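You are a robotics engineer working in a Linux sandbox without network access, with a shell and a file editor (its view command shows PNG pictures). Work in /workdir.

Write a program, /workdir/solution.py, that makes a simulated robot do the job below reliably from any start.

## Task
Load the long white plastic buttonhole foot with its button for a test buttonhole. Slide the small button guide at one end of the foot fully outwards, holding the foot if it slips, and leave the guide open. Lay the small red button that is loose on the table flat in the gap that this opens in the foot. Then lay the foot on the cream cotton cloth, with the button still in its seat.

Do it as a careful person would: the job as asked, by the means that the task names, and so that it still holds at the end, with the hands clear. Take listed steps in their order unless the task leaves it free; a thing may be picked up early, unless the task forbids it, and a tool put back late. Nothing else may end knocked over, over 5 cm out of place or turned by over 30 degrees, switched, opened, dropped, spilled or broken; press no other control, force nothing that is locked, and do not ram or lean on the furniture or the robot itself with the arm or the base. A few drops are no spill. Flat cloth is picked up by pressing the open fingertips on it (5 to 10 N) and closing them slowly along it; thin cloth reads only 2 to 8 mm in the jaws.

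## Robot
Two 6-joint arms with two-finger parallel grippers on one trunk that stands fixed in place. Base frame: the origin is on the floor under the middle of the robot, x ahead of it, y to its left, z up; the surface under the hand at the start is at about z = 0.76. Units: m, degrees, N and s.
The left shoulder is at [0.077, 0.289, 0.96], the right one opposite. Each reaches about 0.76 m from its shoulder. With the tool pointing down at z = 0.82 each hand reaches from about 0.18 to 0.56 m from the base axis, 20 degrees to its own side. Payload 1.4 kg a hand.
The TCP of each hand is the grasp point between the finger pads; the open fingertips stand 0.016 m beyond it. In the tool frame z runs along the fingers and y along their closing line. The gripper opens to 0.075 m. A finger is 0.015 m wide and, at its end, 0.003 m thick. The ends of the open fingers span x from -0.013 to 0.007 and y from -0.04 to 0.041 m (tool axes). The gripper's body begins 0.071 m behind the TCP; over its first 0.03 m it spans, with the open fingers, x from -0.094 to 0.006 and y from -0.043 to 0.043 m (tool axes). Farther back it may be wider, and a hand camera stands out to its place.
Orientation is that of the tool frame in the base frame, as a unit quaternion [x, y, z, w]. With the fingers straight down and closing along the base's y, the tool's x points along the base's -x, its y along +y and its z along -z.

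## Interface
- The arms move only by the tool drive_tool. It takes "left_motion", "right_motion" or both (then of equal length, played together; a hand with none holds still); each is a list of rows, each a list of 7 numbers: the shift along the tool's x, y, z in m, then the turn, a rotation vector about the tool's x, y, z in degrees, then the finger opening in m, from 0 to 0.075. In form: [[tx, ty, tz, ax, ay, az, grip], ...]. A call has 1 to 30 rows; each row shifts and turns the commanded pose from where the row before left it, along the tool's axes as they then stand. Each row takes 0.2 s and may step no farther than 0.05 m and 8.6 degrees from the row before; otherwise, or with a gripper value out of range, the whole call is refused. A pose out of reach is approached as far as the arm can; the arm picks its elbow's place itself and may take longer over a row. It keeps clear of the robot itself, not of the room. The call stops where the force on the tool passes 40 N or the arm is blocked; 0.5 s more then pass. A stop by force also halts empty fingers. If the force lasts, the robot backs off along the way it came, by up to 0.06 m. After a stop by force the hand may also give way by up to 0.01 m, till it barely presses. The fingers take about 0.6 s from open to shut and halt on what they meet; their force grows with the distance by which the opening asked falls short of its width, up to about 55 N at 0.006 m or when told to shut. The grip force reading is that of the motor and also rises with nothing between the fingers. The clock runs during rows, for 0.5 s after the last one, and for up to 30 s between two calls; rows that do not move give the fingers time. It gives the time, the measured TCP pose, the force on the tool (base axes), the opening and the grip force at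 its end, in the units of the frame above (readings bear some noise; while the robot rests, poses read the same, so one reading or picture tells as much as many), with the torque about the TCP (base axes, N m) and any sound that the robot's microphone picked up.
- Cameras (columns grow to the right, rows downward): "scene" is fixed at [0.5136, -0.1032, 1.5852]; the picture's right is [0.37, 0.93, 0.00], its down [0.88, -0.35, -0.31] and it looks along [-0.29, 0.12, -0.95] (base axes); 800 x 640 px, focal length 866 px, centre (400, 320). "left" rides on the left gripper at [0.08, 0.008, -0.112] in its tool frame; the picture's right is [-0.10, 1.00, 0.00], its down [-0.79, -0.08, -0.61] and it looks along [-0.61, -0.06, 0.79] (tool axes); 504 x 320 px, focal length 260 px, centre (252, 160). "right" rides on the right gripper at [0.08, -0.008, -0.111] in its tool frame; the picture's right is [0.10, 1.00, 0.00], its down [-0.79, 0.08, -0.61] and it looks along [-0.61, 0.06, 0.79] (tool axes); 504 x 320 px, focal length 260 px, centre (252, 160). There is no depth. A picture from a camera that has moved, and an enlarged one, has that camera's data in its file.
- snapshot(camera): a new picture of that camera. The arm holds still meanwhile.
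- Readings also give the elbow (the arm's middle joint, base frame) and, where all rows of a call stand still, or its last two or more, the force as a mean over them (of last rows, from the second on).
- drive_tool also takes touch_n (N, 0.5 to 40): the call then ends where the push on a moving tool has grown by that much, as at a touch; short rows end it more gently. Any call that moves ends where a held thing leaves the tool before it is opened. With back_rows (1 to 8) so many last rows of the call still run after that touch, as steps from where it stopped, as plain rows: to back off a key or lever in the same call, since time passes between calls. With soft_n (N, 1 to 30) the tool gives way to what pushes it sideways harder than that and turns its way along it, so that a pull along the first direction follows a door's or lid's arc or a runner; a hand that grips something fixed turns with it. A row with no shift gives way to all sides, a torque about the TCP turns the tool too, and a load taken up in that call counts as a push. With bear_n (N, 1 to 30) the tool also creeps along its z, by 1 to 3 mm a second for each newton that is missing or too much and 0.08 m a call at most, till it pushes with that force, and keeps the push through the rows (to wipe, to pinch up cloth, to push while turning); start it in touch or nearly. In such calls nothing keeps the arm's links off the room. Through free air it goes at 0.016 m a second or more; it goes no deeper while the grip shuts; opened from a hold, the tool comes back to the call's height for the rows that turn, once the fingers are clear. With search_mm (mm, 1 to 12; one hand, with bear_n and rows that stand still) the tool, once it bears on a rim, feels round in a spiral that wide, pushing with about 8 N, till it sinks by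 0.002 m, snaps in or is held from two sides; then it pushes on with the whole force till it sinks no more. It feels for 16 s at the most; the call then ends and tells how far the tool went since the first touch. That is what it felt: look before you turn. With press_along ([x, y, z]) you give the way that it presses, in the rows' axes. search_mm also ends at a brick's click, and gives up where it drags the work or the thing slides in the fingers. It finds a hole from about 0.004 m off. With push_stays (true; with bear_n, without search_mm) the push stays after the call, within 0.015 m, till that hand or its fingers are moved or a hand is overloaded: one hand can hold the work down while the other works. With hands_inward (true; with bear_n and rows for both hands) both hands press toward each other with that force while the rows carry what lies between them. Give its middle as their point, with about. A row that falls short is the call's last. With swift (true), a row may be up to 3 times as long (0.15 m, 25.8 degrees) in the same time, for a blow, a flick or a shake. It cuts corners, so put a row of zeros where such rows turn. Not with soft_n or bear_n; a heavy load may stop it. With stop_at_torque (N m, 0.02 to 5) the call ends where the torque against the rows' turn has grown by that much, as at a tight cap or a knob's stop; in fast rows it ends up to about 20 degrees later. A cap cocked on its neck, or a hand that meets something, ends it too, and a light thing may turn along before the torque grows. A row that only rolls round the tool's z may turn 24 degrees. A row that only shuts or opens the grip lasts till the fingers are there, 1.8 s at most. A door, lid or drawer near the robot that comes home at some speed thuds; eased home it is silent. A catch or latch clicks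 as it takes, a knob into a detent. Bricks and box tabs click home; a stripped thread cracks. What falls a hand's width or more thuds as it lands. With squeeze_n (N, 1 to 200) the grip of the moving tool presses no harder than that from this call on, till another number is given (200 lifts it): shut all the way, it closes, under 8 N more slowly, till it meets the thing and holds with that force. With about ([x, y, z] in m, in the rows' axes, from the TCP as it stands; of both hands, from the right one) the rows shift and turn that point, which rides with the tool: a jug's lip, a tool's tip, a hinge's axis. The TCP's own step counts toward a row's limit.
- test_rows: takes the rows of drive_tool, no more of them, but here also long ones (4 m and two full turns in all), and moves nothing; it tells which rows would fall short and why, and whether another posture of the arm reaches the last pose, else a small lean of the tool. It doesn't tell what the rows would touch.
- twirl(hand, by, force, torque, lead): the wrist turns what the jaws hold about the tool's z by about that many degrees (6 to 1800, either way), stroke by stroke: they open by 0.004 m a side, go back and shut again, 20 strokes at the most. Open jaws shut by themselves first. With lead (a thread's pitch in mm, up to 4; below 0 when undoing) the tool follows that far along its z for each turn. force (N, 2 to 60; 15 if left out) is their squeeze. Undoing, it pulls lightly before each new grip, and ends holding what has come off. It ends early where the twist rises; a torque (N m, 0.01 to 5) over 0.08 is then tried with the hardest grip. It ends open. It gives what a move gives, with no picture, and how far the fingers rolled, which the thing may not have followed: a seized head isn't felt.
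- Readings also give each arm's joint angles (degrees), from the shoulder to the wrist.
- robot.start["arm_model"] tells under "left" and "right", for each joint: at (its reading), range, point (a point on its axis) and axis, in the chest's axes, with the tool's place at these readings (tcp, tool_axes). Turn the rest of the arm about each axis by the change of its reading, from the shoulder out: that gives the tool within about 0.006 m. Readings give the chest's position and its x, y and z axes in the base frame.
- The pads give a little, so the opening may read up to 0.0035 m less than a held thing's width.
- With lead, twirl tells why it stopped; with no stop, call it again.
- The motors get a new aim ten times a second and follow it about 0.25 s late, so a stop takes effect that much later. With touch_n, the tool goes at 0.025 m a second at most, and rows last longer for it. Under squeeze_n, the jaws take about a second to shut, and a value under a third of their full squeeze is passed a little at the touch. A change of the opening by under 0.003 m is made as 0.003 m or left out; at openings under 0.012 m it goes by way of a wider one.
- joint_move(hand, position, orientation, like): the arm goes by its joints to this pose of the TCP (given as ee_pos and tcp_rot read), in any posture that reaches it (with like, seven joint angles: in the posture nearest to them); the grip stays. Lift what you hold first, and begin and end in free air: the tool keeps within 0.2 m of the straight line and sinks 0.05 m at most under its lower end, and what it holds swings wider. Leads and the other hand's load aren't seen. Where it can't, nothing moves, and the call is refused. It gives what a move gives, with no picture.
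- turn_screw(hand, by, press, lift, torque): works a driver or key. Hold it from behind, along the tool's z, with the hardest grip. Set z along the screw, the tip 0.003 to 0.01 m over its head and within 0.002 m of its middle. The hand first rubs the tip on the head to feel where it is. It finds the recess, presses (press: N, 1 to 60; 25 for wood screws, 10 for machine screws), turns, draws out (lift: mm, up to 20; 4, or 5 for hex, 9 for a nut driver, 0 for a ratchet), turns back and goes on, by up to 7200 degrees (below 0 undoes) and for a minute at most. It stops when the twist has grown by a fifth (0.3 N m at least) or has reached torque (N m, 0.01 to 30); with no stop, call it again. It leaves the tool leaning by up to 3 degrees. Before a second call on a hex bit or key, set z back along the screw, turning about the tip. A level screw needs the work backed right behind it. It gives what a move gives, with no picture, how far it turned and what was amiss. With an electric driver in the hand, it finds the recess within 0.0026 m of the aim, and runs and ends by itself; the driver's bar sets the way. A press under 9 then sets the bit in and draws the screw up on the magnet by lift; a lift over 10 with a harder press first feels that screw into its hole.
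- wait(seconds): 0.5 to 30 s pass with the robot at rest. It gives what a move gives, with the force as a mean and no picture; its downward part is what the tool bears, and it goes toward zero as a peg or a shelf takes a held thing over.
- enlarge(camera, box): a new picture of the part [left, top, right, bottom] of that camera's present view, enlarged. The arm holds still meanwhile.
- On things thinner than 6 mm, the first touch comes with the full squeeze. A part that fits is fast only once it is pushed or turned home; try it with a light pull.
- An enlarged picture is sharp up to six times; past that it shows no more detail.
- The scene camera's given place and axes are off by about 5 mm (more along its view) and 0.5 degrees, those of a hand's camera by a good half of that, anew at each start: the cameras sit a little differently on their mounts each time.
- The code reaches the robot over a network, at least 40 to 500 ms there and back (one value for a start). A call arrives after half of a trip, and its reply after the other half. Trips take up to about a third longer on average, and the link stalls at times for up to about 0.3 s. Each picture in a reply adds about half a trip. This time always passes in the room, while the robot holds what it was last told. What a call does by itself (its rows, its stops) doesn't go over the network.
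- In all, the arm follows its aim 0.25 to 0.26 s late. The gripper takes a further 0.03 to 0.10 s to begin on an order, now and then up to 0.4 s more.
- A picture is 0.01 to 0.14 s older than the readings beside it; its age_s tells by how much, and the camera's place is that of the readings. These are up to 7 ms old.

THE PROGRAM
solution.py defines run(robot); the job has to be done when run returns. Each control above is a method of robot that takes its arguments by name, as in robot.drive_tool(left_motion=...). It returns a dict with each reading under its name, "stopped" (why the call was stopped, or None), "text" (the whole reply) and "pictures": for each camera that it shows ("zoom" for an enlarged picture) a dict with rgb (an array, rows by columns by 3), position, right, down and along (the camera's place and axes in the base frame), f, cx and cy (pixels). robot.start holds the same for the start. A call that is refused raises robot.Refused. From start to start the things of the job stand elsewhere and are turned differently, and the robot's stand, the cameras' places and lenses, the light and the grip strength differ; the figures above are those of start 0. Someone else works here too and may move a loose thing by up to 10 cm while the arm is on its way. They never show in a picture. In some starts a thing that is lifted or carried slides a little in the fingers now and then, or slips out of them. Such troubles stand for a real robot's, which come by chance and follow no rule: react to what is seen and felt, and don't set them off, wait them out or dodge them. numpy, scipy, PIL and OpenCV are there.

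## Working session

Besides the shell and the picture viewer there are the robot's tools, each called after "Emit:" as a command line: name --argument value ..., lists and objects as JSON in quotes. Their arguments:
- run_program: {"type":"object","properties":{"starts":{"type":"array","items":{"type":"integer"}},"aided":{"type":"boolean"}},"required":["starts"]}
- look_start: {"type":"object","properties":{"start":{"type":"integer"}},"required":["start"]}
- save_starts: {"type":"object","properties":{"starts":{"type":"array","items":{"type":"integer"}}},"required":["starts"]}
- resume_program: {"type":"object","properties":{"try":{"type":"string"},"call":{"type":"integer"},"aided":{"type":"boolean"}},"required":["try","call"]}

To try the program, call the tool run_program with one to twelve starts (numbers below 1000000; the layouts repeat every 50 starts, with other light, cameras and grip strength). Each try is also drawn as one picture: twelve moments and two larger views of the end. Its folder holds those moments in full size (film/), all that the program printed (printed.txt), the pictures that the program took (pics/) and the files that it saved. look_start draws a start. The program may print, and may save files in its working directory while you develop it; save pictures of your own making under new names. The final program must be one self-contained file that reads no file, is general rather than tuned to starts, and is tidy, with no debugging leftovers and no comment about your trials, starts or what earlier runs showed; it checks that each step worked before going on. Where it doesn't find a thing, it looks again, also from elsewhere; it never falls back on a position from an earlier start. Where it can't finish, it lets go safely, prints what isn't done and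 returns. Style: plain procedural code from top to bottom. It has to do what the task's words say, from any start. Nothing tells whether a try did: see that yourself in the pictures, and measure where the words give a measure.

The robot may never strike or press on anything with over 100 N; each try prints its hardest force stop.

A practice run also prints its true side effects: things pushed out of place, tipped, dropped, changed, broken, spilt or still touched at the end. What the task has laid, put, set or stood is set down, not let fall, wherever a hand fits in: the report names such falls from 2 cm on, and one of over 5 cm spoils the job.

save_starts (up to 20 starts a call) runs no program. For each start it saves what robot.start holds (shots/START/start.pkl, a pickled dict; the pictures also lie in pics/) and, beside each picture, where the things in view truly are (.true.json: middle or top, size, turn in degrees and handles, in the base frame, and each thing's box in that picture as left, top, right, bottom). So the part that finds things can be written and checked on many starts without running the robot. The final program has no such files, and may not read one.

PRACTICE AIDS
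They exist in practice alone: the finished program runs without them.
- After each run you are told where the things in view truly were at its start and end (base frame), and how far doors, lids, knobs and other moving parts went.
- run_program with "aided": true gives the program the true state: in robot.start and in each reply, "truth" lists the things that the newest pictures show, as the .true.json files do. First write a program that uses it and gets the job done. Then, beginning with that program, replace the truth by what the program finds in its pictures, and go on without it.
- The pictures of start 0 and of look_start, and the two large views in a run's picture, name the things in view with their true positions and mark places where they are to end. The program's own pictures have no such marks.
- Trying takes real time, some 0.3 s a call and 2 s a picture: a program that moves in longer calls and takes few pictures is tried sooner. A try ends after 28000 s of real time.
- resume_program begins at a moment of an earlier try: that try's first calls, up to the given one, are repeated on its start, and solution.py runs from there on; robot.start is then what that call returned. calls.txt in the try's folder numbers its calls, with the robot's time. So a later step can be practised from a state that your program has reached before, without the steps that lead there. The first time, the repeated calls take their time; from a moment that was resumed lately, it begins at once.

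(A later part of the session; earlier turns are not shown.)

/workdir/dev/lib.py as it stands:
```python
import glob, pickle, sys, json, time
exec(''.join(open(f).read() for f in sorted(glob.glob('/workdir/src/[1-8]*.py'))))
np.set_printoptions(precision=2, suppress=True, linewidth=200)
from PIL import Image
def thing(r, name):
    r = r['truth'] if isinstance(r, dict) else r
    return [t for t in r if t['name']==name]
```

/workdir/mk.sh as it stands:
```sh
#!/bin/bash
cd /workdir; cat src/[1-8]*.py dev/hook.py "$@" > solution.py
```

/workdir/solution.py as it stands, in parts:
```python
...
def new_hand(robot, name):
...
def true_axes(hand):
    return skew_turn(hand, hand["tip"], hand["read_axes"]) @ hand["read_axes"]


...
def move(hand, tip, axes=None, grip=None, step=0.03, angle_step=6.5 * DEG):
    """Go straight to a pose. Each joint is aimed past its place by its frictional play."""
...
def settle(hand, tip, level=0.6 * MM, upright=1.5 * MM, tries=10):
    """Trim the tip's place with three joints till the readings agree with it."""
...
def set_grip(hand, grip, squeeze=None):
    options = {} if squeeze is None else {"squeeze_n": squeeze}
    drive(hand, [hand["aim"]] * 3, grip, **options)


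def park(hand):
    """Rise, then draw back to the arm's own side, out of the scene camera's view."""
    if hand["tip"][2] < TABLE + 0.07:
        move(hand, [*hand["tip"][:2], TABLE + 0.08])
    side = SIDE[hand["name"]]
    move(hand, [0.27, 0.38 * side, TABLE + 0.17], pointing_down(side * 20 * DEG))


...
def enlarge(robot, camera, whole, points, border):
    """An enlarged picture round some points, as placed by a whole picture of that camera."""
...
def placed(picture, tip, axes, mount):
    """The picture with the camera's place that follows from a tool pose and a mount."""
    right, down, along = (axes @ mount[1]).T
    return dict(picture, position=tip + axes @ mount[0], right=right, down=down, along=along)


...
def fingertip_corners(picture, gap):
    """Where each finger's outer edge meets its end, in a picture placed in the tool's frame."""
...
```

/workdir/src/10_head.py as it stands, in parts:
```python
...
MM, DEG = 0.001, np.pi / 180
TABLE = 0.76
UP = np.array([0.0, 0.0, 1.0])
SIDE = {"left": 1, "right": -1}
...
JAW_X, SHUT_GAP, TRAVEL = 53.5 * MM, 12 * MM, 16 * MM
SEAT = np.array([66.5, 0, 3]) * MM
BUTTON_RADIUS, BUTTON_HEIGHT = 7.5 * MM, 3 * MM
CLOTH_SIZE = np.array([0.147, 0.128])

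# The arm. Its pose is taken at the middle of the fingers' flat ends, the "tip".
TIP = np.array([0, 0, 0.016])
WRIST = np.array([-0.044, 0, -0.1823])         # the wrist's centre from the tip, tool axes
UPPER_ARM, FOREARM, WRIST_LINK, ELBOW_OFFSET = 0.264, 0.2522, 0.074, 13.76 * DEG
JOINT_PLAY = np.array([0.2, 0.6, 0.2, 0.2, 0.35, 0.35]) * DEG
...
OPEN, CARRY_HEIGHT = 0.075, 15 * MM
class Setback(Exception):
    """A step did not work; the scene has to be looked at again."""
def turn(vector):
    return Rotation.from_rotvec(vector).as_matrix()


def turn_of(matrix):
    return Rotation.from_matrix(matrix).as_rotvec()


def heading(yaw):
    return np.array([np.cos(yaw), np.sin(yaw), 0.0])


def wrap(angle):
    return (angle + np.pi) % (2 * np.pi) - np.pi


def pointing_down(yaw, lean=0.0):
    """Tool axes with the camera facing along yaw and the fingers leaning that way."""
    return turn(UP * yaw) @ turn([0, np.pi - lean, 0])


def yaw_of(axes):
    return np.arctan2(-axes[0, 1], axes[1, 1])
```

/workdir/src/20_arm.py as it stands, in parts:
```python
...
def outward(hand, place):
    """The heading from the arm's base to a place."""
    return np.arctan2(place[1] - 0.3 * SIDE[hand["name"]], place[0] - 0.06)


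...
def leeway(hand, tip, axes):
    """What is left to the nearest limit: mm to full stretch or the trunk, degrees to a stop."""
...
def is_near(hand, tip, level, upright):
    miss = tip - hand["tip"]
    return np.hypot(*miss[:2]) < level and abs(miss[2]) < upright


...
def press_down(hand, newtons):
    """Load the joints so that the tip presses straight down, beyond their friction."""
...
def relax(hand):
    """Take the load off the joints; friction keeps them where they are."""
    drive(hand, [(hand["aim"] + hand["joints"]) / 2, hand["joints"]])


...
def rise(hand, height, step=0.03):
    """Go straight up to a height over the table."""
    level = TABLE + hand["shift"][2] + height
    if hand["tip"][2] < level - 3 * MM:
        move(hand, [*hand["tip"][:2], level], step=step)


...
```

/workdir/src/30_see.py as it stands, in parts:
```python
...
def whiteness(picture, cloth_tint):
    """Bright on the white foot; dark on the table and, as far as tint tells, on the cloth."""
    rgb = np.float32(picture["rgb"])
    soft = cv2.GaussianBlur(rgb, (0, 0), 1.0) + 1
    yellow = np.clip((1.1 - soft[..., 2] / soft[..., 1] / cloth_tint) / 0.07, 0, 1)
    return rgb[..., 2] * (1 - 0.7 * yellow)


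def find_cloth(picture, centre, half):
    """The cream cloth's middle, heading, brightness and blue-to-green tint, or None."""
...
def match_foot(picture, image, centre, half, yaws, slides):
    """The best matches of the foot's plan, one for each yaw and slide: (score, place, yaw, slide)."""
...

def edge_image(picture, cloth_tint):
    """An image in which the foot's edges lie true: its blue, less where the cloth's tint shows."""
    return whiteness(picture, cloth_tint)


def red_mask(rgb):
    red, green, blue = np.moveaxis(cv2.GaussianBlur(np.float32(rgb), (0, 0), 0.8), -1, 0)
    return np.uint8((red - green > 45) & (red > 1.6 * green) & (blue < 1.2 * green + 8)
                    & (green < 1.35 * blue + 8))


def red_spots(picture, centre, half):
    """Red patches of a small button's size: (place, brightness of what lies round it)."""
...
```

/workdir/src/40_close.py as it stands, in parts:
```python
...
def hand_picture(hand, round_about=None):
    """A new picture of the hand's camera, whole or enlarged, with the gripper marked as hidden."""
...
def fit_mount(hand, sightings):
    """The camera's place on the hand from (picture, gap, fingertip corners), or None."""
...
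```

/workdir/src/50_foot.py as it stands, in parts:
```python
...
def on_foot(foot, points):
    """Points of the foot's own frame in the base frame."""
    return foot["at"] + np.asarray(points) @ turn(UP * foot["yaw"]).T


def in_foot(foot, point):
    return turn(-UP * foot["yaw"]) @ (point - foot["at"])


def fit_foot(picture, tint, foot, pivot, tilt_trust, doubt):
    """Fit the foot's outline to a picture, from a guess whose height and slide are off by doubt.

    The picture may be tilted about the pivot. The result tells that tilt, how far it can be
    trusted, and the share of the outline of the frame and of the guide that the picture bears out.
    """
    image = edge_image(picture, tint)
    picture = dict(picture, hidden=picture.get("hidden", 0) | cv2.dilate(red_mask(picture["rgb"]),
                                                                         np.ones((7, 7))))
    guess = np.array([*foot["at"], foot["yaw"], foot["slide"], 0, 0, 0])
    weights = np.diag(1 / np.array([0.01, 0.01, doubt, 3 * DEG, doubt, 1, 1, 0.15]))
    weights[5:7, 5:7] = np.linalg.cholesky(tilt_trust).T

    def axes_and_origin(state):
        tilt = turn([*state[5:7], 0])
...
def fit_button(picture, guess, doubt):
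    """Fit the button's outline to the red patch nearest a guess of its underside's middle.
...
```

```bash
cd /workdir; python - <<'E'
s=open('/workdir/src/30_see.py').read()
a=s.index('def edge_image'); b=s.index('def red_mask')
s=s[:a]+s[b:]
open('/workdir/src/30_see.py','w').write(s)
s=open('/workdir/src/50_foot.py').read()
s=s.replace('edge_image(picture, tint)','whiteness(picture, tint)')
open('/workdir/src/50_foot.py','w').write(s)
E
cat > src/60_survey.py <<'E'
# ---------------------------------------------------------------- surveying the table

def search_foot(picture, tint, centre, half, yaws, slides, pivot=None, tilt_trust=None):
    """Match the foot's plan, then fit its outline to the best matches. Gives the foot, or None."""
    tilt_trust = np.eye(2) / (1 * DEG) ** 2 if tilt_trust is None else tilt_trust
    matches = match_foot(picture, whiteness(picture, tint), centre, half, yaws, slides)
    for score, at, yaw, slide in matches[:3]:
        foot = fit_foot(picture, tint, {"at": at, "yaw": yaw, "slide": slide},
                        at if pivot is None else pivot, tilt_trust, 6 * MM)
        if score > 0.35 and foot and foot["frame_share"] > 0.6 and foot["guide_share"] > 0.4:
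            return foot
    return None


def survey_foot(robot, picture, tint):
    """The foot in a picture of the scene camera, measured in an enlarged one."""
    matches = match_foot(picture, whiteness(picture, tint), WORK_MIDDLE, WORK_HALF,
                         np.arange(0, 180, 6) * DEG, [TRAVEL / 2])
    tried = []
    for score, at, yaw, _ in matches:
        if score < 0.3 or len(tried) == 3:
            break
        if any(np.linalg.norm(at - place) < 0.02 for place in tried):
            continue
        tried.append(at)
        ends = at + np.outer([-0.11, 0.11], heading(yaw))
        zoom = enlarge(robot, "scene", picture, ends, 25)
        yaws = yaw + np.array([-6, -3, 0, 3, 6, 174, 177, 180, 183, 186]) * DEG
        foot = search_foot(zoom, tint, at, 0.04, yaws, np.linspace(0, TRAVEL, 5))
        if foot:
            return foot, zoom
    return None, None


def on_table(picture, point):
    """Where the line of sight through a point meets the table."""
    ray = point - picture["position"]
    return picture["position"] + ray * (TABLE - picture["position"][2]) / ray[2]


def is_seated(foot, button):
    x, y, _ = in_foot(foot, button)
    room = SHUT_GAP + foot["slide"] - 2 * BUTTON_RADIUS
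    return abs(x - JAW_X - BUTTON_RADIUS - room / 2) < room / 2 + 0.5 * MM and abs(y) < 4 * MM


def survey(robot):
    """The cloth, the foot and the loose button as the scene camera shows them."""
    picture = robot.snapshot(camera="scene")["pictures"]["scene"]
    cloth = find_cloth(picture, WORK_MIDDLE, WORK_HALF + 0.1)
    if cloth is None:
        raise Setback("the cloth is not in sight")
    tint = min(cloth["tint"], 0.88)
    foot, zoom = survey_foot(robot, picture, tint)
    if foot is None:
        raise Setback("the foot is not in sight")
    scene = {"picture": picture, "cloth": cloth, "tint": tint, "button": None, "seated": False}
    button = fit_button(zoom, on_foot(foot, SEAT), 1 * MM)
    scene["seated"] = button is not None and is_seated(foot, button)
    scene["foot"] = dict(foot, at=on_table(picture, foot["at"]))
    if not scene["seated"]:
        spots = [place for place, surround in red_spots(picture, WORK_MIDDLE, WORK_HALF)
                 if surround < 0.6 * cloth["brightness"] or is_over_cloth(cloth, place, -0.02)
                 or np.linalg.norm(place - scene["foot"]["at"]) < 0.1]
        for place in sorted(spots, key=lambda spot: np.linalg.norm(spot - scene["foot"]["at"])):
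            if fit_button(enlarge(robot, "scene", picture, [place], 0), place, 3 * MM) is not None:
                scene["button"] = place
                break
    return scene


def is_over_cloth(cloth, points, border):
    local = (np.asarray(points) - cloth["at"]) @ turn(UP * cloth["yaw"])
    return (np.abs(local[..., :2]) < CLOTH_SIZE / 2 - border).all()


E
cat > src/70_steps.py <<'E'
# ---------------------------------------------------------------- bringing a hand to things

def choose_pose(hands, stops, most_lean, shifted=False):
    """The hand and lean that reach each stop, a (place, yaws), and the yaw to take at each."""
    options = []
    for hand, lean in itertools.product(hands, np.arange(0, most_lean + 1, 5) * DEG):
        def room(place, yaw):
            tip = place + (0 if shifted else hand["shift"])
            return min(leeway(hand, tip + UP * height, pointing_down(yaw, lean))
                       for height in (0, 0.025))
        chosen = [max(yaws, key=lambda yaw: min(room(place, yaw), 25)
                      + 3 * np.cos(yaw - outward(hand, place))) for place, yaws in stops]
        least = min(room(place, yaw) for (place, _), yaw in zip(stops, chosen))
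        wanted = 5 if shifted else 20
        if least > 0:
            cost = lean / DEG + 1.5 * max(0, wanted - least) - 4 * hand["calibrated"] - least / 100
            options.append((cost, hand, lean, chosen))
    return min(options, key=lambda option: option[0])[1:] if options else None


def travel(hand, tip, axes, grip=OPEN):
    """Take the empty hand to a pose by way of free air."""
    if np.linalg.norm((tip - hand["tip"])[:2]) > 0.04:
        rise(hand, 0.05)
        move(hand, [*tip[:2], max(tip[2], TABLE + hand["shift"][2] + 0.05)], axes, grip)
    if not is_near(hand, tip, 1 * MM, 1 * MM) or hand["grip"] != grip:
        move(hand, tip, axes, grip)


def watch(hand, place, height, ahead, turn_by=0.0, grip=OPEN):
    """Hold the hand over a place, so that it shows that many radians ahead of the fingers' line."""
    yaw = outward(hand, place) + turn_by
    for lean in np.arange(0, 46, 5) * DEG:
        axes = pointing_down(yaw, lean)
        tip = place + height * (UP - np.tan(lean + ahead) * heading(yaw))
        if leeway(hand, tip, axes) > 5:
            travel(hand, tip, axes, grip)
            return True
    return False


def calibrate(hand, cloth):
    """Find where the camera really sits, from the dark fingertips against the light cloth."""
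    if hand["calibrated"]:
        return
    for place in cloth["at"] + np.array([[0, 0, 0], [-0.025, 0.02, 0], [0, -0.025, 0]]):
        if not watch(hand, place, 0.04, 32 * DEG, grip=0.045):
            continue
        sightings = []
        for grip in (0.045, 0.016):
            set_grip(hand, grip)
            in_tool = placed(hand["lens"], np.zeros(3), np.eye(3), hand["mount"])
            zoom = enlarge(hand["robot"], hand["name"], in_tool,
                           [[0.006, -0.036, 0], [0.006, 0.036, 0]], 8)
            pixels = fingertip_corners(placed(zoom, np.zeros(3), np.eye(3), hand["mount"]), hand["gap"])
            sightings.append((zoom, hand["gap"], pixels))
        mount = all(pixels is not None for *_, pixels in sightings) and fit_mount(hand, sightings)
        if mount:
            hand["mount"], hand["calibrated"] = mount, True
            return
    raise Setback(f"the {hand['name']} fingertips do not show against the cloth")


def look_at_foot(hand, scene, foot, search=False):
    """The foot as this hand's camera shows it now. Its lying level tells the hand's skew."""
    picture, base = hand_picture(hand), turn(UP * hand["joints"][0])
    trust = base[:2, :2] @ hand["skew_trust"] @ base[:2, :2].T
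    seen = None if search else fit_foot(picture, scene["tint"], foot, hand["tip"], trust, 1 * MM)
    if seen is None or seen["frame_share"] < 0.6:
        seen = search_foot(picture, scene["tint"], foot["at"], 0.035,
                           foot["yaw"] + np.arange(-15, 16, 3) * DEG,
                           np.linspace(0, TRAVEL, 5) if search == "slide" else [foot["slide"]],
                           hand["tip"], trust)
    if seen is None:
        raise Setback("the foot is no longer where it was")
    hand["skew"] = hand["skew"] - base.T @ seen["tilt"]
    hand["skew_trust"] = base[:2, :2].T @ seen["tilt_trust"] @ base[:2, :2]
    return seen


def find_foot(hand, scene):
    """Look at the foot from two sides; this also tells how the hand's readings are shifted."""
    calibrate(hand, scene["cloth"])
    foot = dict(scene["foot"], at=scene["foot"]["at"] + hand["shift"])
    looks = 0
    for turn_by in np.array([-40, 40, 0]) * DEG:
        if looks < 2 and watch(hand, on_foot(foot, [0.012, 0, 0]), 0.06, -10 * DEG, turn_by):
            foot, looks = look_at_foot(hand, scene, foot, search=looks == 0), looks + 1
    if not looks:
        raise Setback(f"the {hand['name']} hand cannot get over the foot")
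    shift = foot["at"] - scene["foot"]["at"]
    hand["shift"] = shift if np.linalg.norm(shift) < 0.03 else np.r_[hand["shift"][:2], shift[2]]
    return foot


def hover(hand, scene, foot, spot, turn_by, lean, grip):
    """Bring the tip to a spot of the foot's frame by sight. Gives the foot as last seen."""
    for _ in range(5):
        tip, axes = on_foot(foot, spot), pointing_down(foot["yaw"] + turn_by, lean)
        if leeway(hand, tip, axes) < -3:
            raise Setback("the foot lies out of this hand's reach")
        if not is_near(hand, tip, 4 * MM, 4 * MM) or angle_between(axes, true_axes(hand)) > 2 * DEG:
            move(hand, tip, axes, grip, step=0.012)
        settle(hand, tip)
        foot = look_at_foot(hand, scene, foot)
        axes = pointing_down(foot["yaw"] + turn_by, lean)
        if (is_near(hand, on_foot(foot, spot), 1.3 * MM, 2.5 * MM)
                and angle_between(axes, true_axes(hand)) < 3 * DEG):
            return foot
    raise Setback("the hand does not come to rest over the foot")


def angle_between(axes, other):
    return np.linalg.norm(turn_of(axes.T @ other))


def touch_down(hand, tip, newtons):
    """Lower the tip to where it should touch, and press lightly."""
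    move(hand, tip - 1 * MM * UP, step=3 * MM)
    press_down(hand, newtons)


def let_go(hand):
    """Set down whatever the hand holds, open the fingers a little and rise."""
    if hand["load"]:
        hand["load"] = None
        touch_down(hand, np.r_[hand["tip"][:2], TABLE + hand["shift"][2]], 2)
        relax(hand)
        set_grip(hand, hand["gap"] + 0.012)
    rise(hand, 0.03, step=8 * MM)


# ---------------------------------------------------------------- the steps of the job

def across(foot):
    return [foot["yaw"], foot["yaw"] + np.pi]


def lengthwise(foot):
    return [foot["yaw"] + np.pi / 2, foot["yaw"] - np.pi / 2]


def open_guide(hand, scene):
    """Spread the fingertips in the gap: one holds the fixed jaw, the other slides the guide out."""
    foot = find_foot(hand, scene)
    middle = np.array([JAW_X + (SHUT_GAP + foot["slide"]) / 2, 0, 0])
    pose = choose_pose([hand], [(on_foot(foot, middle), lengthwise(foot))], 15, shifted=True)
    if pose is None:
        raise Setback("the guide lies out of this hand's reach")
    _, lean, (yaw,) = pose
    turn_by, inside = yaw - foot["yaw"], middle + UP * (4.2 * MM + 6 * MM * np.sin(lean))
    travel(hand, on_foot(foot, middle + 0.03 * UP), pointing_down(yaw, lean), 0.0)
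    foot = look_at_foot(hand, scene, foot)
    for _ in range(4):
        foot = hover(hand, scene, foot, inside + 9 * MM * UP, turn_by, lean, 0.0)
        move(hand, on_foot(foot, inside), step=2.5 * MM)
        settle(hand, on_foot(foot, inside), 1.5 * MM, 1.2 * MM, tries=3)
        foot = look_at_foot(hand, scene, foot)
        miss = in_foot(foot, hand["tip"]) - inside
        note("in gap", miss * 1000)
        if (np.abs(miss) < [4 * MM, 2.5 * MM, 2 * MM]).all():
            break
        move(hand, hand["tip"] + 10 * MM * UP, step=4 * MM)
    else:
        raise Setback("the fingertips do not get into the gap")
    for grip in (0.008, 0.013, 0.017, 0.021, 0.024):
        set_grip(hand, grip)
        note_grip(hand)
    set_grip(hand, 0.014)
    rise(hand, 0.03, step=5 * MM)


def look_at_button(hand, guess, doubt):
    button = fit_button(hand_picture(hand, guess), guess, doubt)
    if button is None:
        raise Setback("the button is no longer where it was")
    return button


def pick_button(hand, scene, yaw, lean):
    """Pinch the button by its rim, the fingertips resting on the table."""
    button, axes = scene["button"] + hand["shift"], pointing_down(yaw, lean)
    travel(hand, button + 0.03 * UP + 0.02 * heading(yaw), axes, 0.034)
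    button = fit_button(hand_picture(hand), button, 2 * MM)
    if button is None or np.linalg.norm(button - scene["button"] - hand["shift"]) > 0.03:
        raise Setback("the button is no longer where it was")
    # A leaning fingertip is lowest at its rear corner, so that corner has to meet the rim.
    pinch = min(lean / (15 * DEG), 1) * 3 * MM * heading(yaw) + 6 * MM * np.sin(lean) * UP
    for _ in range(4):
        move(hand, button + pinch + 9 * MM * UP, axes, step=0.01)
        settle(hand, button + pinch + 9 * MM * UP, 1 * MM, 2.5 * MM)
        button = look_at_button(hand, button, 2 * MM)
        if not is_near(hand, button + pinch + 9 * MM * UP, 2.5 * MM, 5 * MM):
            continue
        touch_down(hand, button + pinch, 3)
        button = look_at_button(hand, np.r_[button[:2], hand["tip"][2] - pinch[2]], 1 * MM)
        miss = turn(-UP * yaw) @ (hand["tip"] - button - pinch)
        note("at button", miss * 1000)
        if (np.abs(miss) < [2.5 * MM, 5 * MM, 1.5 * MM]).all():
            break
        move(hand, hand["tip"] + 9 * MM * UP, step=4 * MM)
    else:
        raise Setback("the fingertips do not get round the button")
    set_grip(hand, 0.0, squeeze=15)
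    note_grip(hand)
    if not 0.0105 < hand["gap"] < 0.0165:
        set_grip(hand, 0.03)
        raise Setback("the fingers did not close on the button")
    hand["load"] = "button"
    under = true_axes(hand).T @ (button - hand["tip"]) * [1, 0, 1]
    move(hand, hand["tip"] + CARRY_HEIGHT * UP, step=4 * MM)
    return held_button(hand, under)


def held_button(hand, under):
    """The middle of the held button's underside, in the tool's frame."""
    axes = true_axes(hand)
    guess = hand["tip"] + axes @ under
    button = fit_button(hand_picture(hand, guess), guess, 0.7 * MM) if hand["gap"] > 0.009 else None
    if button is None or np.linalg.norm(button - guess) > 6 * MM:
        hand["load"] = hand["load"] if hand["gap"] > 0.002 else None
        raise Setback("the button has slipped in the fingers")
    note("held", axes.T @ (button - hand["tip"]) * 1000)
    return axes.T @ (button - hand["tip"])


def seat_button(hand, scene):
    """Take the loose button to the open gap and set it down there."""
    foot = find_foot(hand, scene)
    pose = choose_pose([hand], [(scene["button"] + hand["shift"], clear_yaws(scene)),
                                (on_foot(foot, SEAT), across(foot))], 15, shifted=True)
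    if pose is None:
        raise Setback("the button or its seat lies out of this hand's reach")
    _, lean, (pick_yaw, yaw) = pose
    under = pick_button(hand, scene, pick_yaw, lean)
    turn_by = yaw - foot["yaw"]
    for _ in range(4):
        spot = SEAT - pointing_down(turn_by, lean) @ under
        foot = hover(hand, scene, foot, spot + 11 * MM * UP, turn_by, lean, 0.0)
        under = held_button(hand, under)
        spot = SEAT - pointing_down(turn_by, lean) @ under
        if not is_near(hand, on_foot(foot, spot + 11 * MM * UP), 2 * MM, 4 * MM):
            continue
        touch_down(hand, on_foot(foot, spot), 1.5)
        foot, under = look_at_foot(hand, scene, foot), held_button(hand, under)
        miss = in_foot(foot, hand["tip"] + true_axes(hand) @ under) - SEAT
        note("at seat", miss * 1000)
        if (np.abs(miss) < [4 * MM, 2 * MM, 2.5 * MM]).all():
            break
        move(hand, hand["tip"] + 11 * MM * UP, step=4 * MM)
    else:
        raise Setback("the button does not get into its seat")
    relax(hand)
    hand["load"] = None
    set_grip(hand, 0.019, squeeze=15)
    set_grip(hand, 0.028)
    rise(hand, 0.03, step=5 * MM)


def clear_yaws(scene):
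    """The yaws at which open fingers come down round the button without meeting the foot."""
    yaws = np.arange(0, 360, 15) * DEG
    fingers = np.array(list(itertools.product((-7, 0, 7), (-22, -12, 12, 22), [0]))) * MM

    def clearance(yaw):
        local = np.array([in_foot(scene["foot"], scene["button"] + finger)
                          for finger in fingers @ turn(UP * yaw).T])
        return min((np.abs(local[:, :2] - [0.017, 0.002]) - [0.071, 0.012]).max(1).min(), 5 * MM)

    best = max(map(clearance, yaws))
    return [yaw for yaw in yaws if clearance(yaw) > best - 1 * MM]


def carry_options(hands, foot, goals, shifted=False):
    """The best hand, lean, hold on the rails, turn of the hand and goal for moving the foot."""
    options = []
    for hand, lean, hold, turn_by, (rank, goal) in itertools.product(
            hands, np.arange(0, 36, 5) * DEG, HOLDS, (0, np.pi), enumerate(goals)):
        least = min(leeway(hand, on_foot(pose, [hold, 0, height]) + (0 if shifted else hand["shift"]),
                           pointing_down(pose["yaw"] + turn_by, lean))
                    for pose in (foot, goal) for height in (0, CARRY_HEIGHT))
        if least > 0:
            cost = (lean / DEG + 1.5 * max(0, (5 if shifted else 20) - least) - 4 * hand["calibrated"]
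                    + 2 * abs(wrap(goal["yaw"] - foot["yaw"])) + 100 * abs(hold - 0.017))
            options.append((cost, hand, lean, hold, turn_by, goal))
    return min(options, key=lambda option: option[0])[1:] if options else None


def carry_foot(hand, scene, foot, goals):
    """Grip the foot across its rails, carry it low and level, and set it down at a goal."""
    plan = carry_options([hand], foot, goals, shifted=True)
    if plan is None:
        raise Setback("the foot or its goal lies out of this hand's reach")
    _, lean, hold, turn_by, goal = plan
    note("carry", lean / DEG, hold, turn_by)
    spot = np.array([hold, 0, 6 * MM * np.sin(lean)])
    travel(hand, on_foot(foot, spot + 0.03 * UP), pointing_down(foot["yaw"] + turn_by, lean), 0.042)
    foot = look_at_foot(hand, scene, foot)
    foot = hover(hand, scene, foot, spot + 12 * MM * UP, turn_by, lean, 0.042)
    touch_down(hand, on_foot(foot, spot), 2)
    foot = look_at_foot(hand, scene, foot)
    miss = in_foot(foot, hand["tip"]) - spot
    note("at rails", miss * 1000)
    if (np.abs(miss) > [6 * MM, 4 * MM, 2 * MM]).any():
        raise Setback("the fingertips do not get round the rails")
    for grip in (0.032, 0.026):
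        set_grip(hand, grip)
    set_grip(hand, 0.0, squeeze=20)
    note_grip(hand)
    if not 0.016 < hand["gap"] < 0.022:
        set_grip(hand, 0.04)
        raise Setback("the fingers did not close on the rails")
    hand["load"] = "foot"
    spot, axes = in_foot(foot, hand["tip"]) * [1, 0, 1], true_axes(hand)
    axes = turn(UP * (goal["yaw"] + turn_by - yaw_of(axes))) @ axes
    move(hand, hand["tip"] + CARRY_HEIGHT * UP, step=3 * MM)
    move(hand, on_foot(goal, spot + CARRY_HEIGHT * UP), axes, step=8 * MM, angle_step=3 * DEG)
    if hand["gap"] < 0.016:
        hand["load"] = None
        raise Setback("the foot has slipped out of the fingers")
    settle(hand, on_foot(goal, spot + CARRY_HEIGHT * UP), 3 * MM, 4 * MM, tries=2)
    touch_down(hand, on_foot(goal, spot), 2)
    relax(hand)
    hand["load"] = None
    set_grip(hand, 0.025, squeeze=20)
    set_grip(hand, 0.036)
    rise(hand, 0.03, step=5 * MM)


def cloth_goals(cloth):
    """The open foot's places in the middle of the cloth, along its diagonals."""
    yaws = cloth["yaw"] + np.array([40, 140, 220, 320]) * DEG
    return [{"at": cloth["at"] - 0.017 * heading(yaw), "yaw": yaw} for yaw in yaws]


def lay_foot(hand, scene):
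    foot = find_foot(hand, scene)
    cloth = dict(scene["cloth"], at=scene["cloth"]["at"] + hand["shift"])
    carry_foot(hand, scene, foot, cloth_goals(cloth))


E
cat > src/80_run.py <<'E'
def run(robot):
    hands = [new_hand(robot, name) for name in SIDE]
    laid = False
    for _ in range(ROUNDS):
        try:
            for hand in hands:
                let_go(hand)
                park(hand)
            scene = survey(robot)
            foot = scene["foot"]
            note_scene(scene)
            if foot["slide"] < TRAVEL - 1 * MM:
                pose = choose_pose(hands, [(on_foot(foot, SEAT), lengthwise(foot))], 15)
                open_guide(pose[0], scene)
            elif not scene["seated"]:
                laid = False
                if scene["button"] is None:
                    raise Setback("the button is not in sight")
                pose = choose_pose(hands, [(scene["button"], clear_yaws(scene)),
                                           (on_foot(foot, SEAT), across(foot))], 15)
                seat_button(pose[0], scene)
            elif not laid or not is_over_cloth(scene["cloth"], on_foot(foot, FOOT_ENDS), -0.005):
                lay_foot(carry_options(hands, foot, cloth_goals(scene["cloth"]))[0], scene)
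                laid = True
            else:
                print("Done.")
                return
        except Setback as trouble:
            print("Setback:", trouble)
E
cat >> src/10_head.py <<'E'
E
python - <<'E'
s=open('/workdir/src/10_head.py').read()
s=s.replace('''CLOTH_SIZE = np.array([0.147, 0.128])
''','''CLOTH_SIZE = np.array([0.147, 0.128])
HOLDS = (-12 * MM, 26 * MM)                    # where the rails are free of tabs, the guide open
FOOT_ENDS = np.array([[-53.5, 0, 0], [87.3, 0, 0]]) * MM
WORK_MIDDLE, WORK_HALF = np.array([0.43, 0.03, TABLE]), 0.27
ROUNDS = 8
''')
open('/workdir/src/10_head.py','w').write(s)
E
cat > dev/hook.py <<'E'


import pickle
np.set_printoptions(precision=1, suppress=True, linewidth=200)
def note(*a): print(*a)
def note_grip(h):
    r = h['robot'].wait(seconds=0.5); n = h['name']
    print('  grip', h['grip'], 'gap', r[n+'_finger_gap'], 'force', r[n+'_gripper_force'])
def note_scene(s):
    f = s['foot']
    print('SCENE foot', f['at']*1000, 'yaw %.1f slide %.1f shares %.2f %.2f' % (wrap(f['yaw'])/DEG, f['slide']*1000, f['frame_share'], f['guide_share']), 'button', None if s['button'] is None else s['button']*1000, 'seated', s['seated'], 'cloth', s['cloth']['at']*1000, '%.0f %.2f' % (s['cloth']['yaw']/DEG, s['cloth']['score']))
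_look = look_at_foot
def look_at_foot(hand, scene, foot, search=False):
    f = _look(hand, scene, foot, search)
    print('  look', hand['name'][0], 'tip in foot', in_foot(f, hand['tip'])*1000, 'moved', (f['at']-foot['at'])*1000, 'slide %.1f sh %.2f %.2f' % (f['slide']*1000, f['frame_share'], f['guide_share']), 'skew', hand['skew'][:2]/DEG)
    return f
E
./mk.sh; python -c "import ast;ast.parse(open('solution.py').read())"; cat > dev/t.py <<'E'
exec(open('dev/lib.py').read())
for s in (20,4,28):
    pic=pickle.load(open(f'runs/007_start{s}/log.pkl','rb'))[0][1]['pictures']['scene']
    t=time.time(); cl=find_cloth(pic,WORK_MIDDLE,WORK_HALF+0.1); print(cl,time.time()-t)
    m=match_foot(pic,whiteness(pic,0.88),WORK_MIDDLE,WORK_HALF,np.arange(0,180,6)*DEG,[TRAVEL/2]); print(m[:2],time.time()-t)
    print(red_spots(pic,WORK_MIDDLE,WORK_HALF))
E
python dev/t.py
```

```text
{'at': array([ 0.47, -0.02,  0.76]), 'yaw': np.float64(0.0), 'score': np.float32(0.9180147), 'brightness': np.float32(248.99178), 'tint': np.float32(0.9539615)} 1.086367130279541
[(np.float32(0.75868475), array([ 0.31, -0.03,  0.76]), np.float64(1.1519173063162575), 0.008), (np.float32(0.6312705), array([ 0.31, -0.03,  0.76]), np.float64(1.0471975511965976), 0.008)] 2.487577438354492
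[(array([0.63, 0.23, 0.76]), np.float32(229.5719)), (array([0.27, 0.06, 0.76]), np.float32(96.05103))]
{'at': array([ 0.47, -0.01,  0.76]), 'yaw': np.float64(0.05235987755982989), 'score': np.float32(0.92860055), 'brightness': np.float32(227.67665), 'tint': np.float32(0.9031385)} 1.0287470817565918
[(np.float32(0.8392731), array([0.36, 0.  , 0.76]), np.float64(1.6755160819145565), 0.008), (np.float32(0.74418426), array([0.36, 0.  , 0.76]), np.float64(1.5707963267948966), 0.008)] 2.3910694122314453
[(array([0.31, 0.04, 0.76]), np.float32(70.2152))]
{'at': array([0.47, 0.03, 0.76]), 'yaw': np.float64(0.0), 'score': np.float32(0.93745816), 'brightness': np.float32(244.71414), 'tint': np.float32(0.9237138)} 1.0140831470489502
[(np.float32(0.88803643), array([0.32, 0.04, 0.76]), np.float64(2.303834612632515), 0.008), (np.float32(0.73062676), array([0.32, 0.04, 0.76]), np.float64(2.199114857512855), 0.008)] 2.422058582305908
[(array([0.37, 0.09, 0.76]), np.float32(87.005516))]
```

Emit:
run_program --starts '[20]' --aided true

```text
start 20: the program ran to its end; ended at 307 s after 185 calls; force stops 0; side effects: none; picture: runs/012_start20/film.png
truly, at the start (base frame, m): button guide plate middle [0.296, -0.075, 0.763], slid to 0.012 (shut 0.012, open 0.028); small button middle [0.276, 0.059, 0.761], turned -31.0 degrees; button seat top [0.291, -0.084, 0.763], turned 156.0 degrees; white buttonhole foot middle [0.32, -0.025, 0.764], turned 156.0 degrees; cotton sample piece middle [0.47, -0.018, 0.76], its own corners [[0.391, 0.047, 0.761], [0.397, -0.081, 0.76], [0.544, -0.08, 0.761], [0.538, 0.047, 0.76]], 100% lying open; small button middle [0.41, -0.122, 0.761], turned -27.0 degrees; buttonhole foot carriage middle [0.329, -0.001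, 0.762], slid to -0.0 (shut 0.0, open 0.034); zigzag presser foot middle [0.464, -0.215, 0.763], turned -90.0 degrees; reverse key middle [0.537, -0.325, 0.972], slid to -0.0 (shut 0.0, open 0.003); start and stop key middle [0.537, -0.325, 0.946], slid to -0.0 (shut 0.0, open 0.003); spare bobbin middle [0.475, -0.275, 0.766], turned -52.0 degrees; large button middle [0.515, -0.115, 0.761], turned -77.0 degrees; cloth offcut middle [0.439, 0.168, 0.761], its own corners [[0.398, 0.193, 0.76], [0.43, 0.13, 0.76], [0.479, 0.142, 0.76], [0.447, 0.205, 0.76]], 100% lying open; lint brush middle [0.399, 0.258, 0.763], turned -78.0 degrees; bobbin cover latch middle [0.569, -0.321, 0.847], slid to -0.0 (shut 0.0, open 0.003); tailors chalk middle [0.519, 0.122, 0.763], turned -64.0 degrees
truly, at the end (base frame, m): button guide plate middle [0.292, -0.084, 0.763], slid to 0.028 (shut 0.012, open 0.028); small button middle [0.292, -0.082, 0.764], turned -128.0 degrees; button seat top [0.293, -0.079, 0.763], turned 155.0 degrees; white buttonhole foot middle [0.323, -0.02, 0.764], turned 155.0 degrees; cotton sample piece middle [0.47, -0.018, 0.76], its own corners [[0.391, 0.047, 0.761], [0.397, -0.081, 0.76], [0.544, -0.08, 0.761], [0.538, 0.047, 0.76]], 100% lying open; buttonhole foot carriage middle [0.332, 0.004, 0.762], slid to 0.0 (shut 0.0, open 0.034); small button middle [0.41, -0.122, 0.761], turned -27.0 degrees; large button middle [0.515, -0.115, 0.761], turned -77.0 degrees; zigzag presser foot middle [0.464, -0.215, 0.763], turned -90.0 degrees; cloth offcut middle [0.439, 0.168, 0.761], its own corners [[0.398, 0.193, 0.76], [0.43, 0.13, 0.76], [0.479, 0.142, 0.76], [0.447, 0.205, 0.76]], 100% lying open; lint brush middle [0.399, 0.258, 0.763],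 turned -78.0 degrees; tailors chalk middle [0.519, 0.122, 0.763], turned -64.0 degrees; spare bobbin middle [0.475, -0.275, 0.766], turned -52.0 degrees; thimble middle [0.48, 0.265, 0.771], turned -90.0 degrees; creased cotton piece middle [0.478, 0.531, 0.773], its own corners [[0.373, 0.663, 0.774], [0.367, 0.42, 0.783], [0.567, 0.406, 0.774], [0.577, 0.649, 0.773]], 100% lying open; pressing board middle [0.475, 0.535, 0.766], turned -90.0 degrees
truly, parts that move: button guide plate slides from 12 (shut) to 28 (open) mm: 12 at the start, 12 to 28 on the way, 28 at the end; buttonhole foot carriage slides from 0 (shut) to 34 (open) mm: -0 at the start, -0.1 to 0.1 on the way, 0 at the end; reverse key slides from 0 (shut) to 3 (open) mm: -0 at the start, -0 to -0 on the way, -0 at the end; start and stop key slides from 0 (shut) to 3 (open) mm: -0 at the start, -0 to -0 on the way, -0 at the end; bobbin cover latch slides from 0 (shut) to 3 (open) mm: -0 at the start, -0 to -0 on the way, -0 at the end; accessory tray slides from 0 (shut) to 100 (open) mm: 0 at the start, 0 to 0 on the way, 0 at the end
slide 15.3 sh 0.99 0.84 skew [-1.7 -1.2]
  look r tip in foot [26.4  0.2 -2.4] moved [-1.  -0.4 -0.3] slide 15.1 sh 0.96 0.85 skew [-2.  -1.2]
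at rails [ 0.4  0.2 -2.4]
Setback: the fingertips do not get round the rails
SCENE foot [319.3 -23.4 760. ] yaw -116.0 slide 15.8 shares 1.00 0.97 button None seated True cloth [466. -24. 760.] 0 0.92
  look r tip in foot [ 8.4  5.7 59.5] moved [ 2.8 -0.9 -1. ] slide 15.8 sh 0.97 0.89 skew [-1.4 -1.3]
  look r tip in foot [ 1.6 -3.1 57.1] moved [-2.5  0.5  1. ] slide 16.3 sh 0.99 1.00 skew [-1.4 -1. ]
carry 0.0 0.026000000000000002 3.141592653589793
  look r tip in foot [25.6 -3.  27.3] moved [ 1.  -1.7  0.6] slide 15.5 sh 0.98 0.82 skew [-1.7 -1.1]
  look r tip in foot [26.1  0.7 11.6] moved [-1.1 -0.1 -0.3] slide 15.3 sh 0.99 0.88 skew [-1.9 -1.2]
  look r tip in foot [25.7  0.9 -2.1] moved [-1.5  0.8 -0.1] slide 15.2 sh 0.99 0.89 skew [-2.2 -1.3]
at rails [-0.3  0.9 -2.1]
Setback: the fingertips do not get round the rails
SCENE foot [319.3 -23.4 760. ] yaw -116.0 slide 15.8 shares 1.00 0.97 button None seated True cloth [466. -24. 760.] 0 0.92
  look r tip in foot [ 8.7  5.5 59.1] moved [ 2.7 -0.1 -0.9] slide 15.7 sh 0.97 0.86 skew [-1.5 -1.3]
  look r tip in foot [ 1.1 -2.9 57.7] moved [-2.9  0.3  0.9] slide 16.3 sh 0.98 1.00 skew [-1.6 -1.1]
carry 0.0 0.026000000000000002 3.141592653589793
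  look r tip in foot [25.2 -3.1 28.7] moved [ 0.7 -1.8  0.4] slide 15.5 sh 0.97 0.88 skew [-1.6 -1.2]
  look r tip in foot [25.2  0.4 12.4] moved [-0.4 -0.7 -0.2] slide 15.2 sh 0.98 0.82 skew [-1.9 -1.3]
  look r tip in foot [26.4  0.5 -2.2] moved [-0.5  0.4 -0.3] slide 15.2 sh 0.97 0.85 skew [-2.2 -1.3]
at rails [ 0.4  0.5 -2.2]
Setback: the fingertips do not get round the rails
SCENE foot [319.3 -23.4 760. ] yaw -116.0 slide 15.8 shares 1.00 0.97 button None seated True cloth [466. -24. 760.] 0 0.92
  look r tip in foot [ 8.1  5.5 58.5] moved [ 3.   0.2 -0.6] slide 15.8 sh 0.94 0.90 skew [-1.6 -1.2]
  look r tip in foot [-0.7 -3.4 57. ] moved [-2.8 -0.6  0.4] slide 16.1 sh 0.98 1.00 skew [-1.6 -1. ]
carry 0.0 0.026000000000000002 3.141592653589793
  look r tip in foot [25.1 -2.7 27. ] moved [ 0.3 -1.7  0.6] slide 15.4 sh 0.97 0.86 skew [-1.6 -1.2]
  look r tip in foot [25.3 -0.7 11.4] moved [ 0.2 -0.6 -0. ] slide 15.2 sh 0.97 0.87 skew [-1.9 -1.3]
  look r tip in foot [25.4  1.  -2.3] moved [-1.1  0.4 -0.2] slide 15.1 sh 0.97 0.83 skew [-2.1 -1.4]
at rails [-0.6  1.  -2.3]
Setback: the fingertips do not get round the rails
```

```bash
cd /workdir; head -48 runs/012_start20/printed.txt | cut -c1-200; ls runs/012_start20/pics | grep png | head -40 | tr '\n' ' '
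```

```text
SCENE foot [316.  -28.2 760. ] yaw -114.9 slide -0.2 shares 0.99 0.99 button [274.7  55.2 760. ] seated False cloth [466. -24. 760.] 0 0.92
  look r tip in foot [14.3 11.6 56.1] moved [1.7 7.9 4.2] slide 0.1 sh 0.95 0.82 skew [-0.6 -1.1]
  look r tip in foot [-0.1 -2.9 58.8] moved [-2.5 -1.3  0.4] slide 0.3 sh 0.99 0.86 skew [-0.7 -0.9]
  look r tip in foot [61.1 -3.4 29.7] moved [ 4.3 -0.8  0.1] slide 0.1 sh 0.97 0.86 skew [-0.4 -0.9]
  look r tip in foot [59.5  0.2 13.2] moved [-0.5 -0.9 -0.7] slide -0.2 sh 0.99 0.76 skew [-0.3 -1.3]
  look r tip in foot [59.2  0.9  4.2] moved [-0.3  0.2  0.1] slide -0.1 sh 0.98 0.89 skew [-0.3 -1.1]
in gap [-0.5  0.9  0. ]
  grip 0.008 gap 0.008 force 0.1
  grip 0.013 gap 0.013 force 0.1
  grip 0.017 gap 0.017 force 0.0
  grip 0.021 gap 0.0206 force 0.0
  grip 0.024 gap 0.0212 force 0.0
SCENE foot [319.4 -23.4 760. ] yaw -116.0 slide 15.7 shares 0.99 0.99 button [274.7  55.2 760. ] seated False cloth [466. -24. 760.] 0 0.92
  look r tip in foot [ 8.7  5.9 59.5] moved [ 2.6 -0.3 -1.1] slide 15.8 sh 0.92 0.90 skew [-0.2 -1.1]
  look r tip in foot [ 1.3 -2.5 57.4] moved [-2.9  0.6  1. ] slide 16.3 sh 0.99 0.98 skew [-0.4 -1. ]
Setback: the button is no longer where it was
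SCENE foot [319.4 -23.4 760. ] yaw -116.0 slide 15.7 shares 0.99 0.99 button [342.8 117.9 760. ] seated False cloth [466. -24. 760.] 0 0.92
  look r tip in foot [ 8.1  6.6 58.3] moved [ 2.8 -0.5 -0.8] slide 15.7 sh 0.93 0.91 skew [-0.3 -1. ]
  look r tip in foot [ 0.9 -2.2 57.7] moved [-2.5 -0.   0.8] slide 16.2 sh 1.00 1.00 skew [-0.4 -0.8]
at button [0.6 0.1 0. ]
  grip 0.0 gap 0.0139 force 13.7
held [-1.6  0.2  1.9]
  look r tip in foot [66.3 -2.4 14.9] moved [ 1.8 -3.3  0.3] slide 15.6 sh 0.96 1.00 skew [-0.3 -0.6]
  look r tip in foot [67.5  0.5 15.3] moved [-0.3 -0.5  0.2] slide 15.4 sh 0.86 0.93 skew [-0.3 -0.6]
Setback: the button has slipped in the fingers
SCENE foot [319.4 -23.4 760. ] yaw -116.0 slide 15.8 shares 1.00 0.97 button None seated True cloth [466. -24. 760.] 0 0.92
  look r tip in foot [ 8.   7.6 60.8] moved [ 2.6  0.1 -1. ] slide 15.8 sh 0.92 0.86 skew [-0.2 -0.7]
  look r tip in foot [ 1.8 -2.7 57.1] moved [-3.3  0.3  0.8] slide 16.1 sh 0.98 0.97 skew [-0.4 -0.8]
carry 0.0 0.026000000000000002 3.141592653589793
  look r tip in foot [24.6 -3.3 27.6] moved [ 2.3 -2.1  0.8] slide 15.5 sh 0.97 0.84 skew [-0.7 -0.8]
  look r tip in foot [25.3  0.6 11.4] moved [-0.9 -0.4  0.3] slide 15.2 sh 0.97 0.88 skew [-1.1 -0.9]
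  look r tip in foot [26.4 -0.  -2.6] moved [-0.8  0.3 -0.5] slide 15.1 sh 0.98 0.84 skew [-1.3 -1. ]
at rails [ 0.4 -0.  -2.6]
Setback: the fingertips do not get round the rails
SCENE foot [319.4 -23.4 760. ] yaw -116.0 slide 15.8 shares 1.00 0.97 button None seated True cloth [466. -24. 760.] 0 0.92
  look r tip in foot [ 8.7  5.6 59.1] moved [ 3.4 -0.7 -0.9] slide 15.9 sh 0.96 0.87 skew [-0.9 -1. ]
  look r tip in foot [ 1.4 -2.9 57.8] moved [-2.3  0.4  1. ] slide 16.2 sh 0.98 1.00 skew [-1.1 -0.8]
carry 0.0 0.026000000000000002 3.141592653589793
  look r tip in foot [24.4 -2.5 28.9] moved [ 1.2 -1.7  0.4] slide 15.4 sh 0.98 0.88 skew [-1.3 -0.9]
  look r tip in foot [25.1  0.6 11.5] moved [-1.2 -0.1  0.2] slide 15.3 sh 0.99 0.84 skew [-1.7 -1.2]
  look r tip in foot [26.4  0.2 -2.4] moved [-1.  -0.4 -0.3] slide 15.1 sh 0.96 0.85 skew [-2.  -1.2]
at rails [ 0.4  0.2 -2.4]
Setback: the fingertips do not get round the rails
SCENE foot [319.3 -23.4 760. ] yaw -116.0 slide 15.8 shares 1.00 0.97 button None seated True cloth [466. -24. 760.] 0 0.92
  look r tip in foot [ 8.4  5.7 59.5] moved [ 2.8 -0.9 -1. ] slide 15.8 sh 0.97 0.89 skew [-1.4 -1.3]
  look r tip in foot [ 1.6 -3.1 57.1] moved [-2.5  0.5  1. ] slide 16.3 sh 0.99 1.00 skew [-1.4 -1. ]
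carry 0.0 0.026000000000000002 3.141592653589793
  look r tip in foot [25.6 -3.  27.3] moved [ 1.  -1.7  0.6] slide 15.5 sh 0.98 0.82 skew [-1.7 -1.1]
000_left.png 000_right.png 000_scene.png 001_left.png 002_right.png 006_scene.png 007_zoom.png 008_zoom.png 013_zoom.png 016_zoom.png 019_right.png 022_right.png 026_right.png 028_right.png 031_right.png 050_scene.png 051_zoom.png 052_zoom.png 056_right.png 059_right.png 062_right.png 066_scene.png 067_zoom.png 068_zoom.png 072_right.png 075_right.png 079_right.png 082_zoom.png 084_zoom.png 088_zoom.png 091_zoom.png 096_zoom.png 101_right.png 103_right.png 104_zoom.png 114_scene.png 115_zoom.png 119_right.png 121_right.png 123_right.png 
```

```bash
cd /workdir; python mont.py pics/a.png 3 1.0 runs/012_start20/pics/{031_right,084_zoom,088_zoom,091_zoom,096_zoom,104_zoom,103_right}.png $(ls runs/012_start20/pics/*_right.png | tail -1) runs/012_start20/pics/115_zoom.png; python -c "
from PIL import Image
i=Image.open('pics/a.png'); print(i.size)"; python - <<'E'
from PIL import Image
import glob
fs=[f'/workdir/runs/012_start20/pics/{n}.png' for n in '031_right 084_zoom 088_zoom 096_zoom 104_zoom 103_right'.split()]+[sorted(glob.glob('/workdir/runs/012_start20/pics/*_right.png'))[-1],'/workdir/runs/012_start20/pics/115_zoom.png','/workdir/runs/012_start20/pics/068_zoom.png']
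W=Image.new('RGB',(1512,960))
for k,f in enumerate(fs):
    i=Image.open(f).convert('RGB'); i.thumbnail((504,320)); W.paste(i,(k%3*504,k//3*320))
W.save('/workdir/pics/a.png')
E
cat > mont.py <<'E'
import sys
from PIL import Image, ImageDraw
# mont.py cols width files...
cols=int(sys.argv[1]); w=int(sys.argv[2]); fs=sys.argv[3:]; h=w*320//504
W=Image.new('RGB',(w*cols,h*((len(fs)+cols-1)//cols)))
for k,f in enumerate(fs):
    i=Image.open(f).convert('RGB'); s=min(w/i.width,h/i.height); i=i.resize((int(i.width*s),int(i.height*s)),Image.LANCZOS)
    ImageDraw.Draw(i).text((3,3),f.split('/')[-3][-8:]+'/'+f.split('/')[-1],fill=(0,255,0)); W.paste(i,(k%cols*w,k//cols*h))
W.save('/workdir/pics/a.png')
E
```

```text
(2400, 1920)
```

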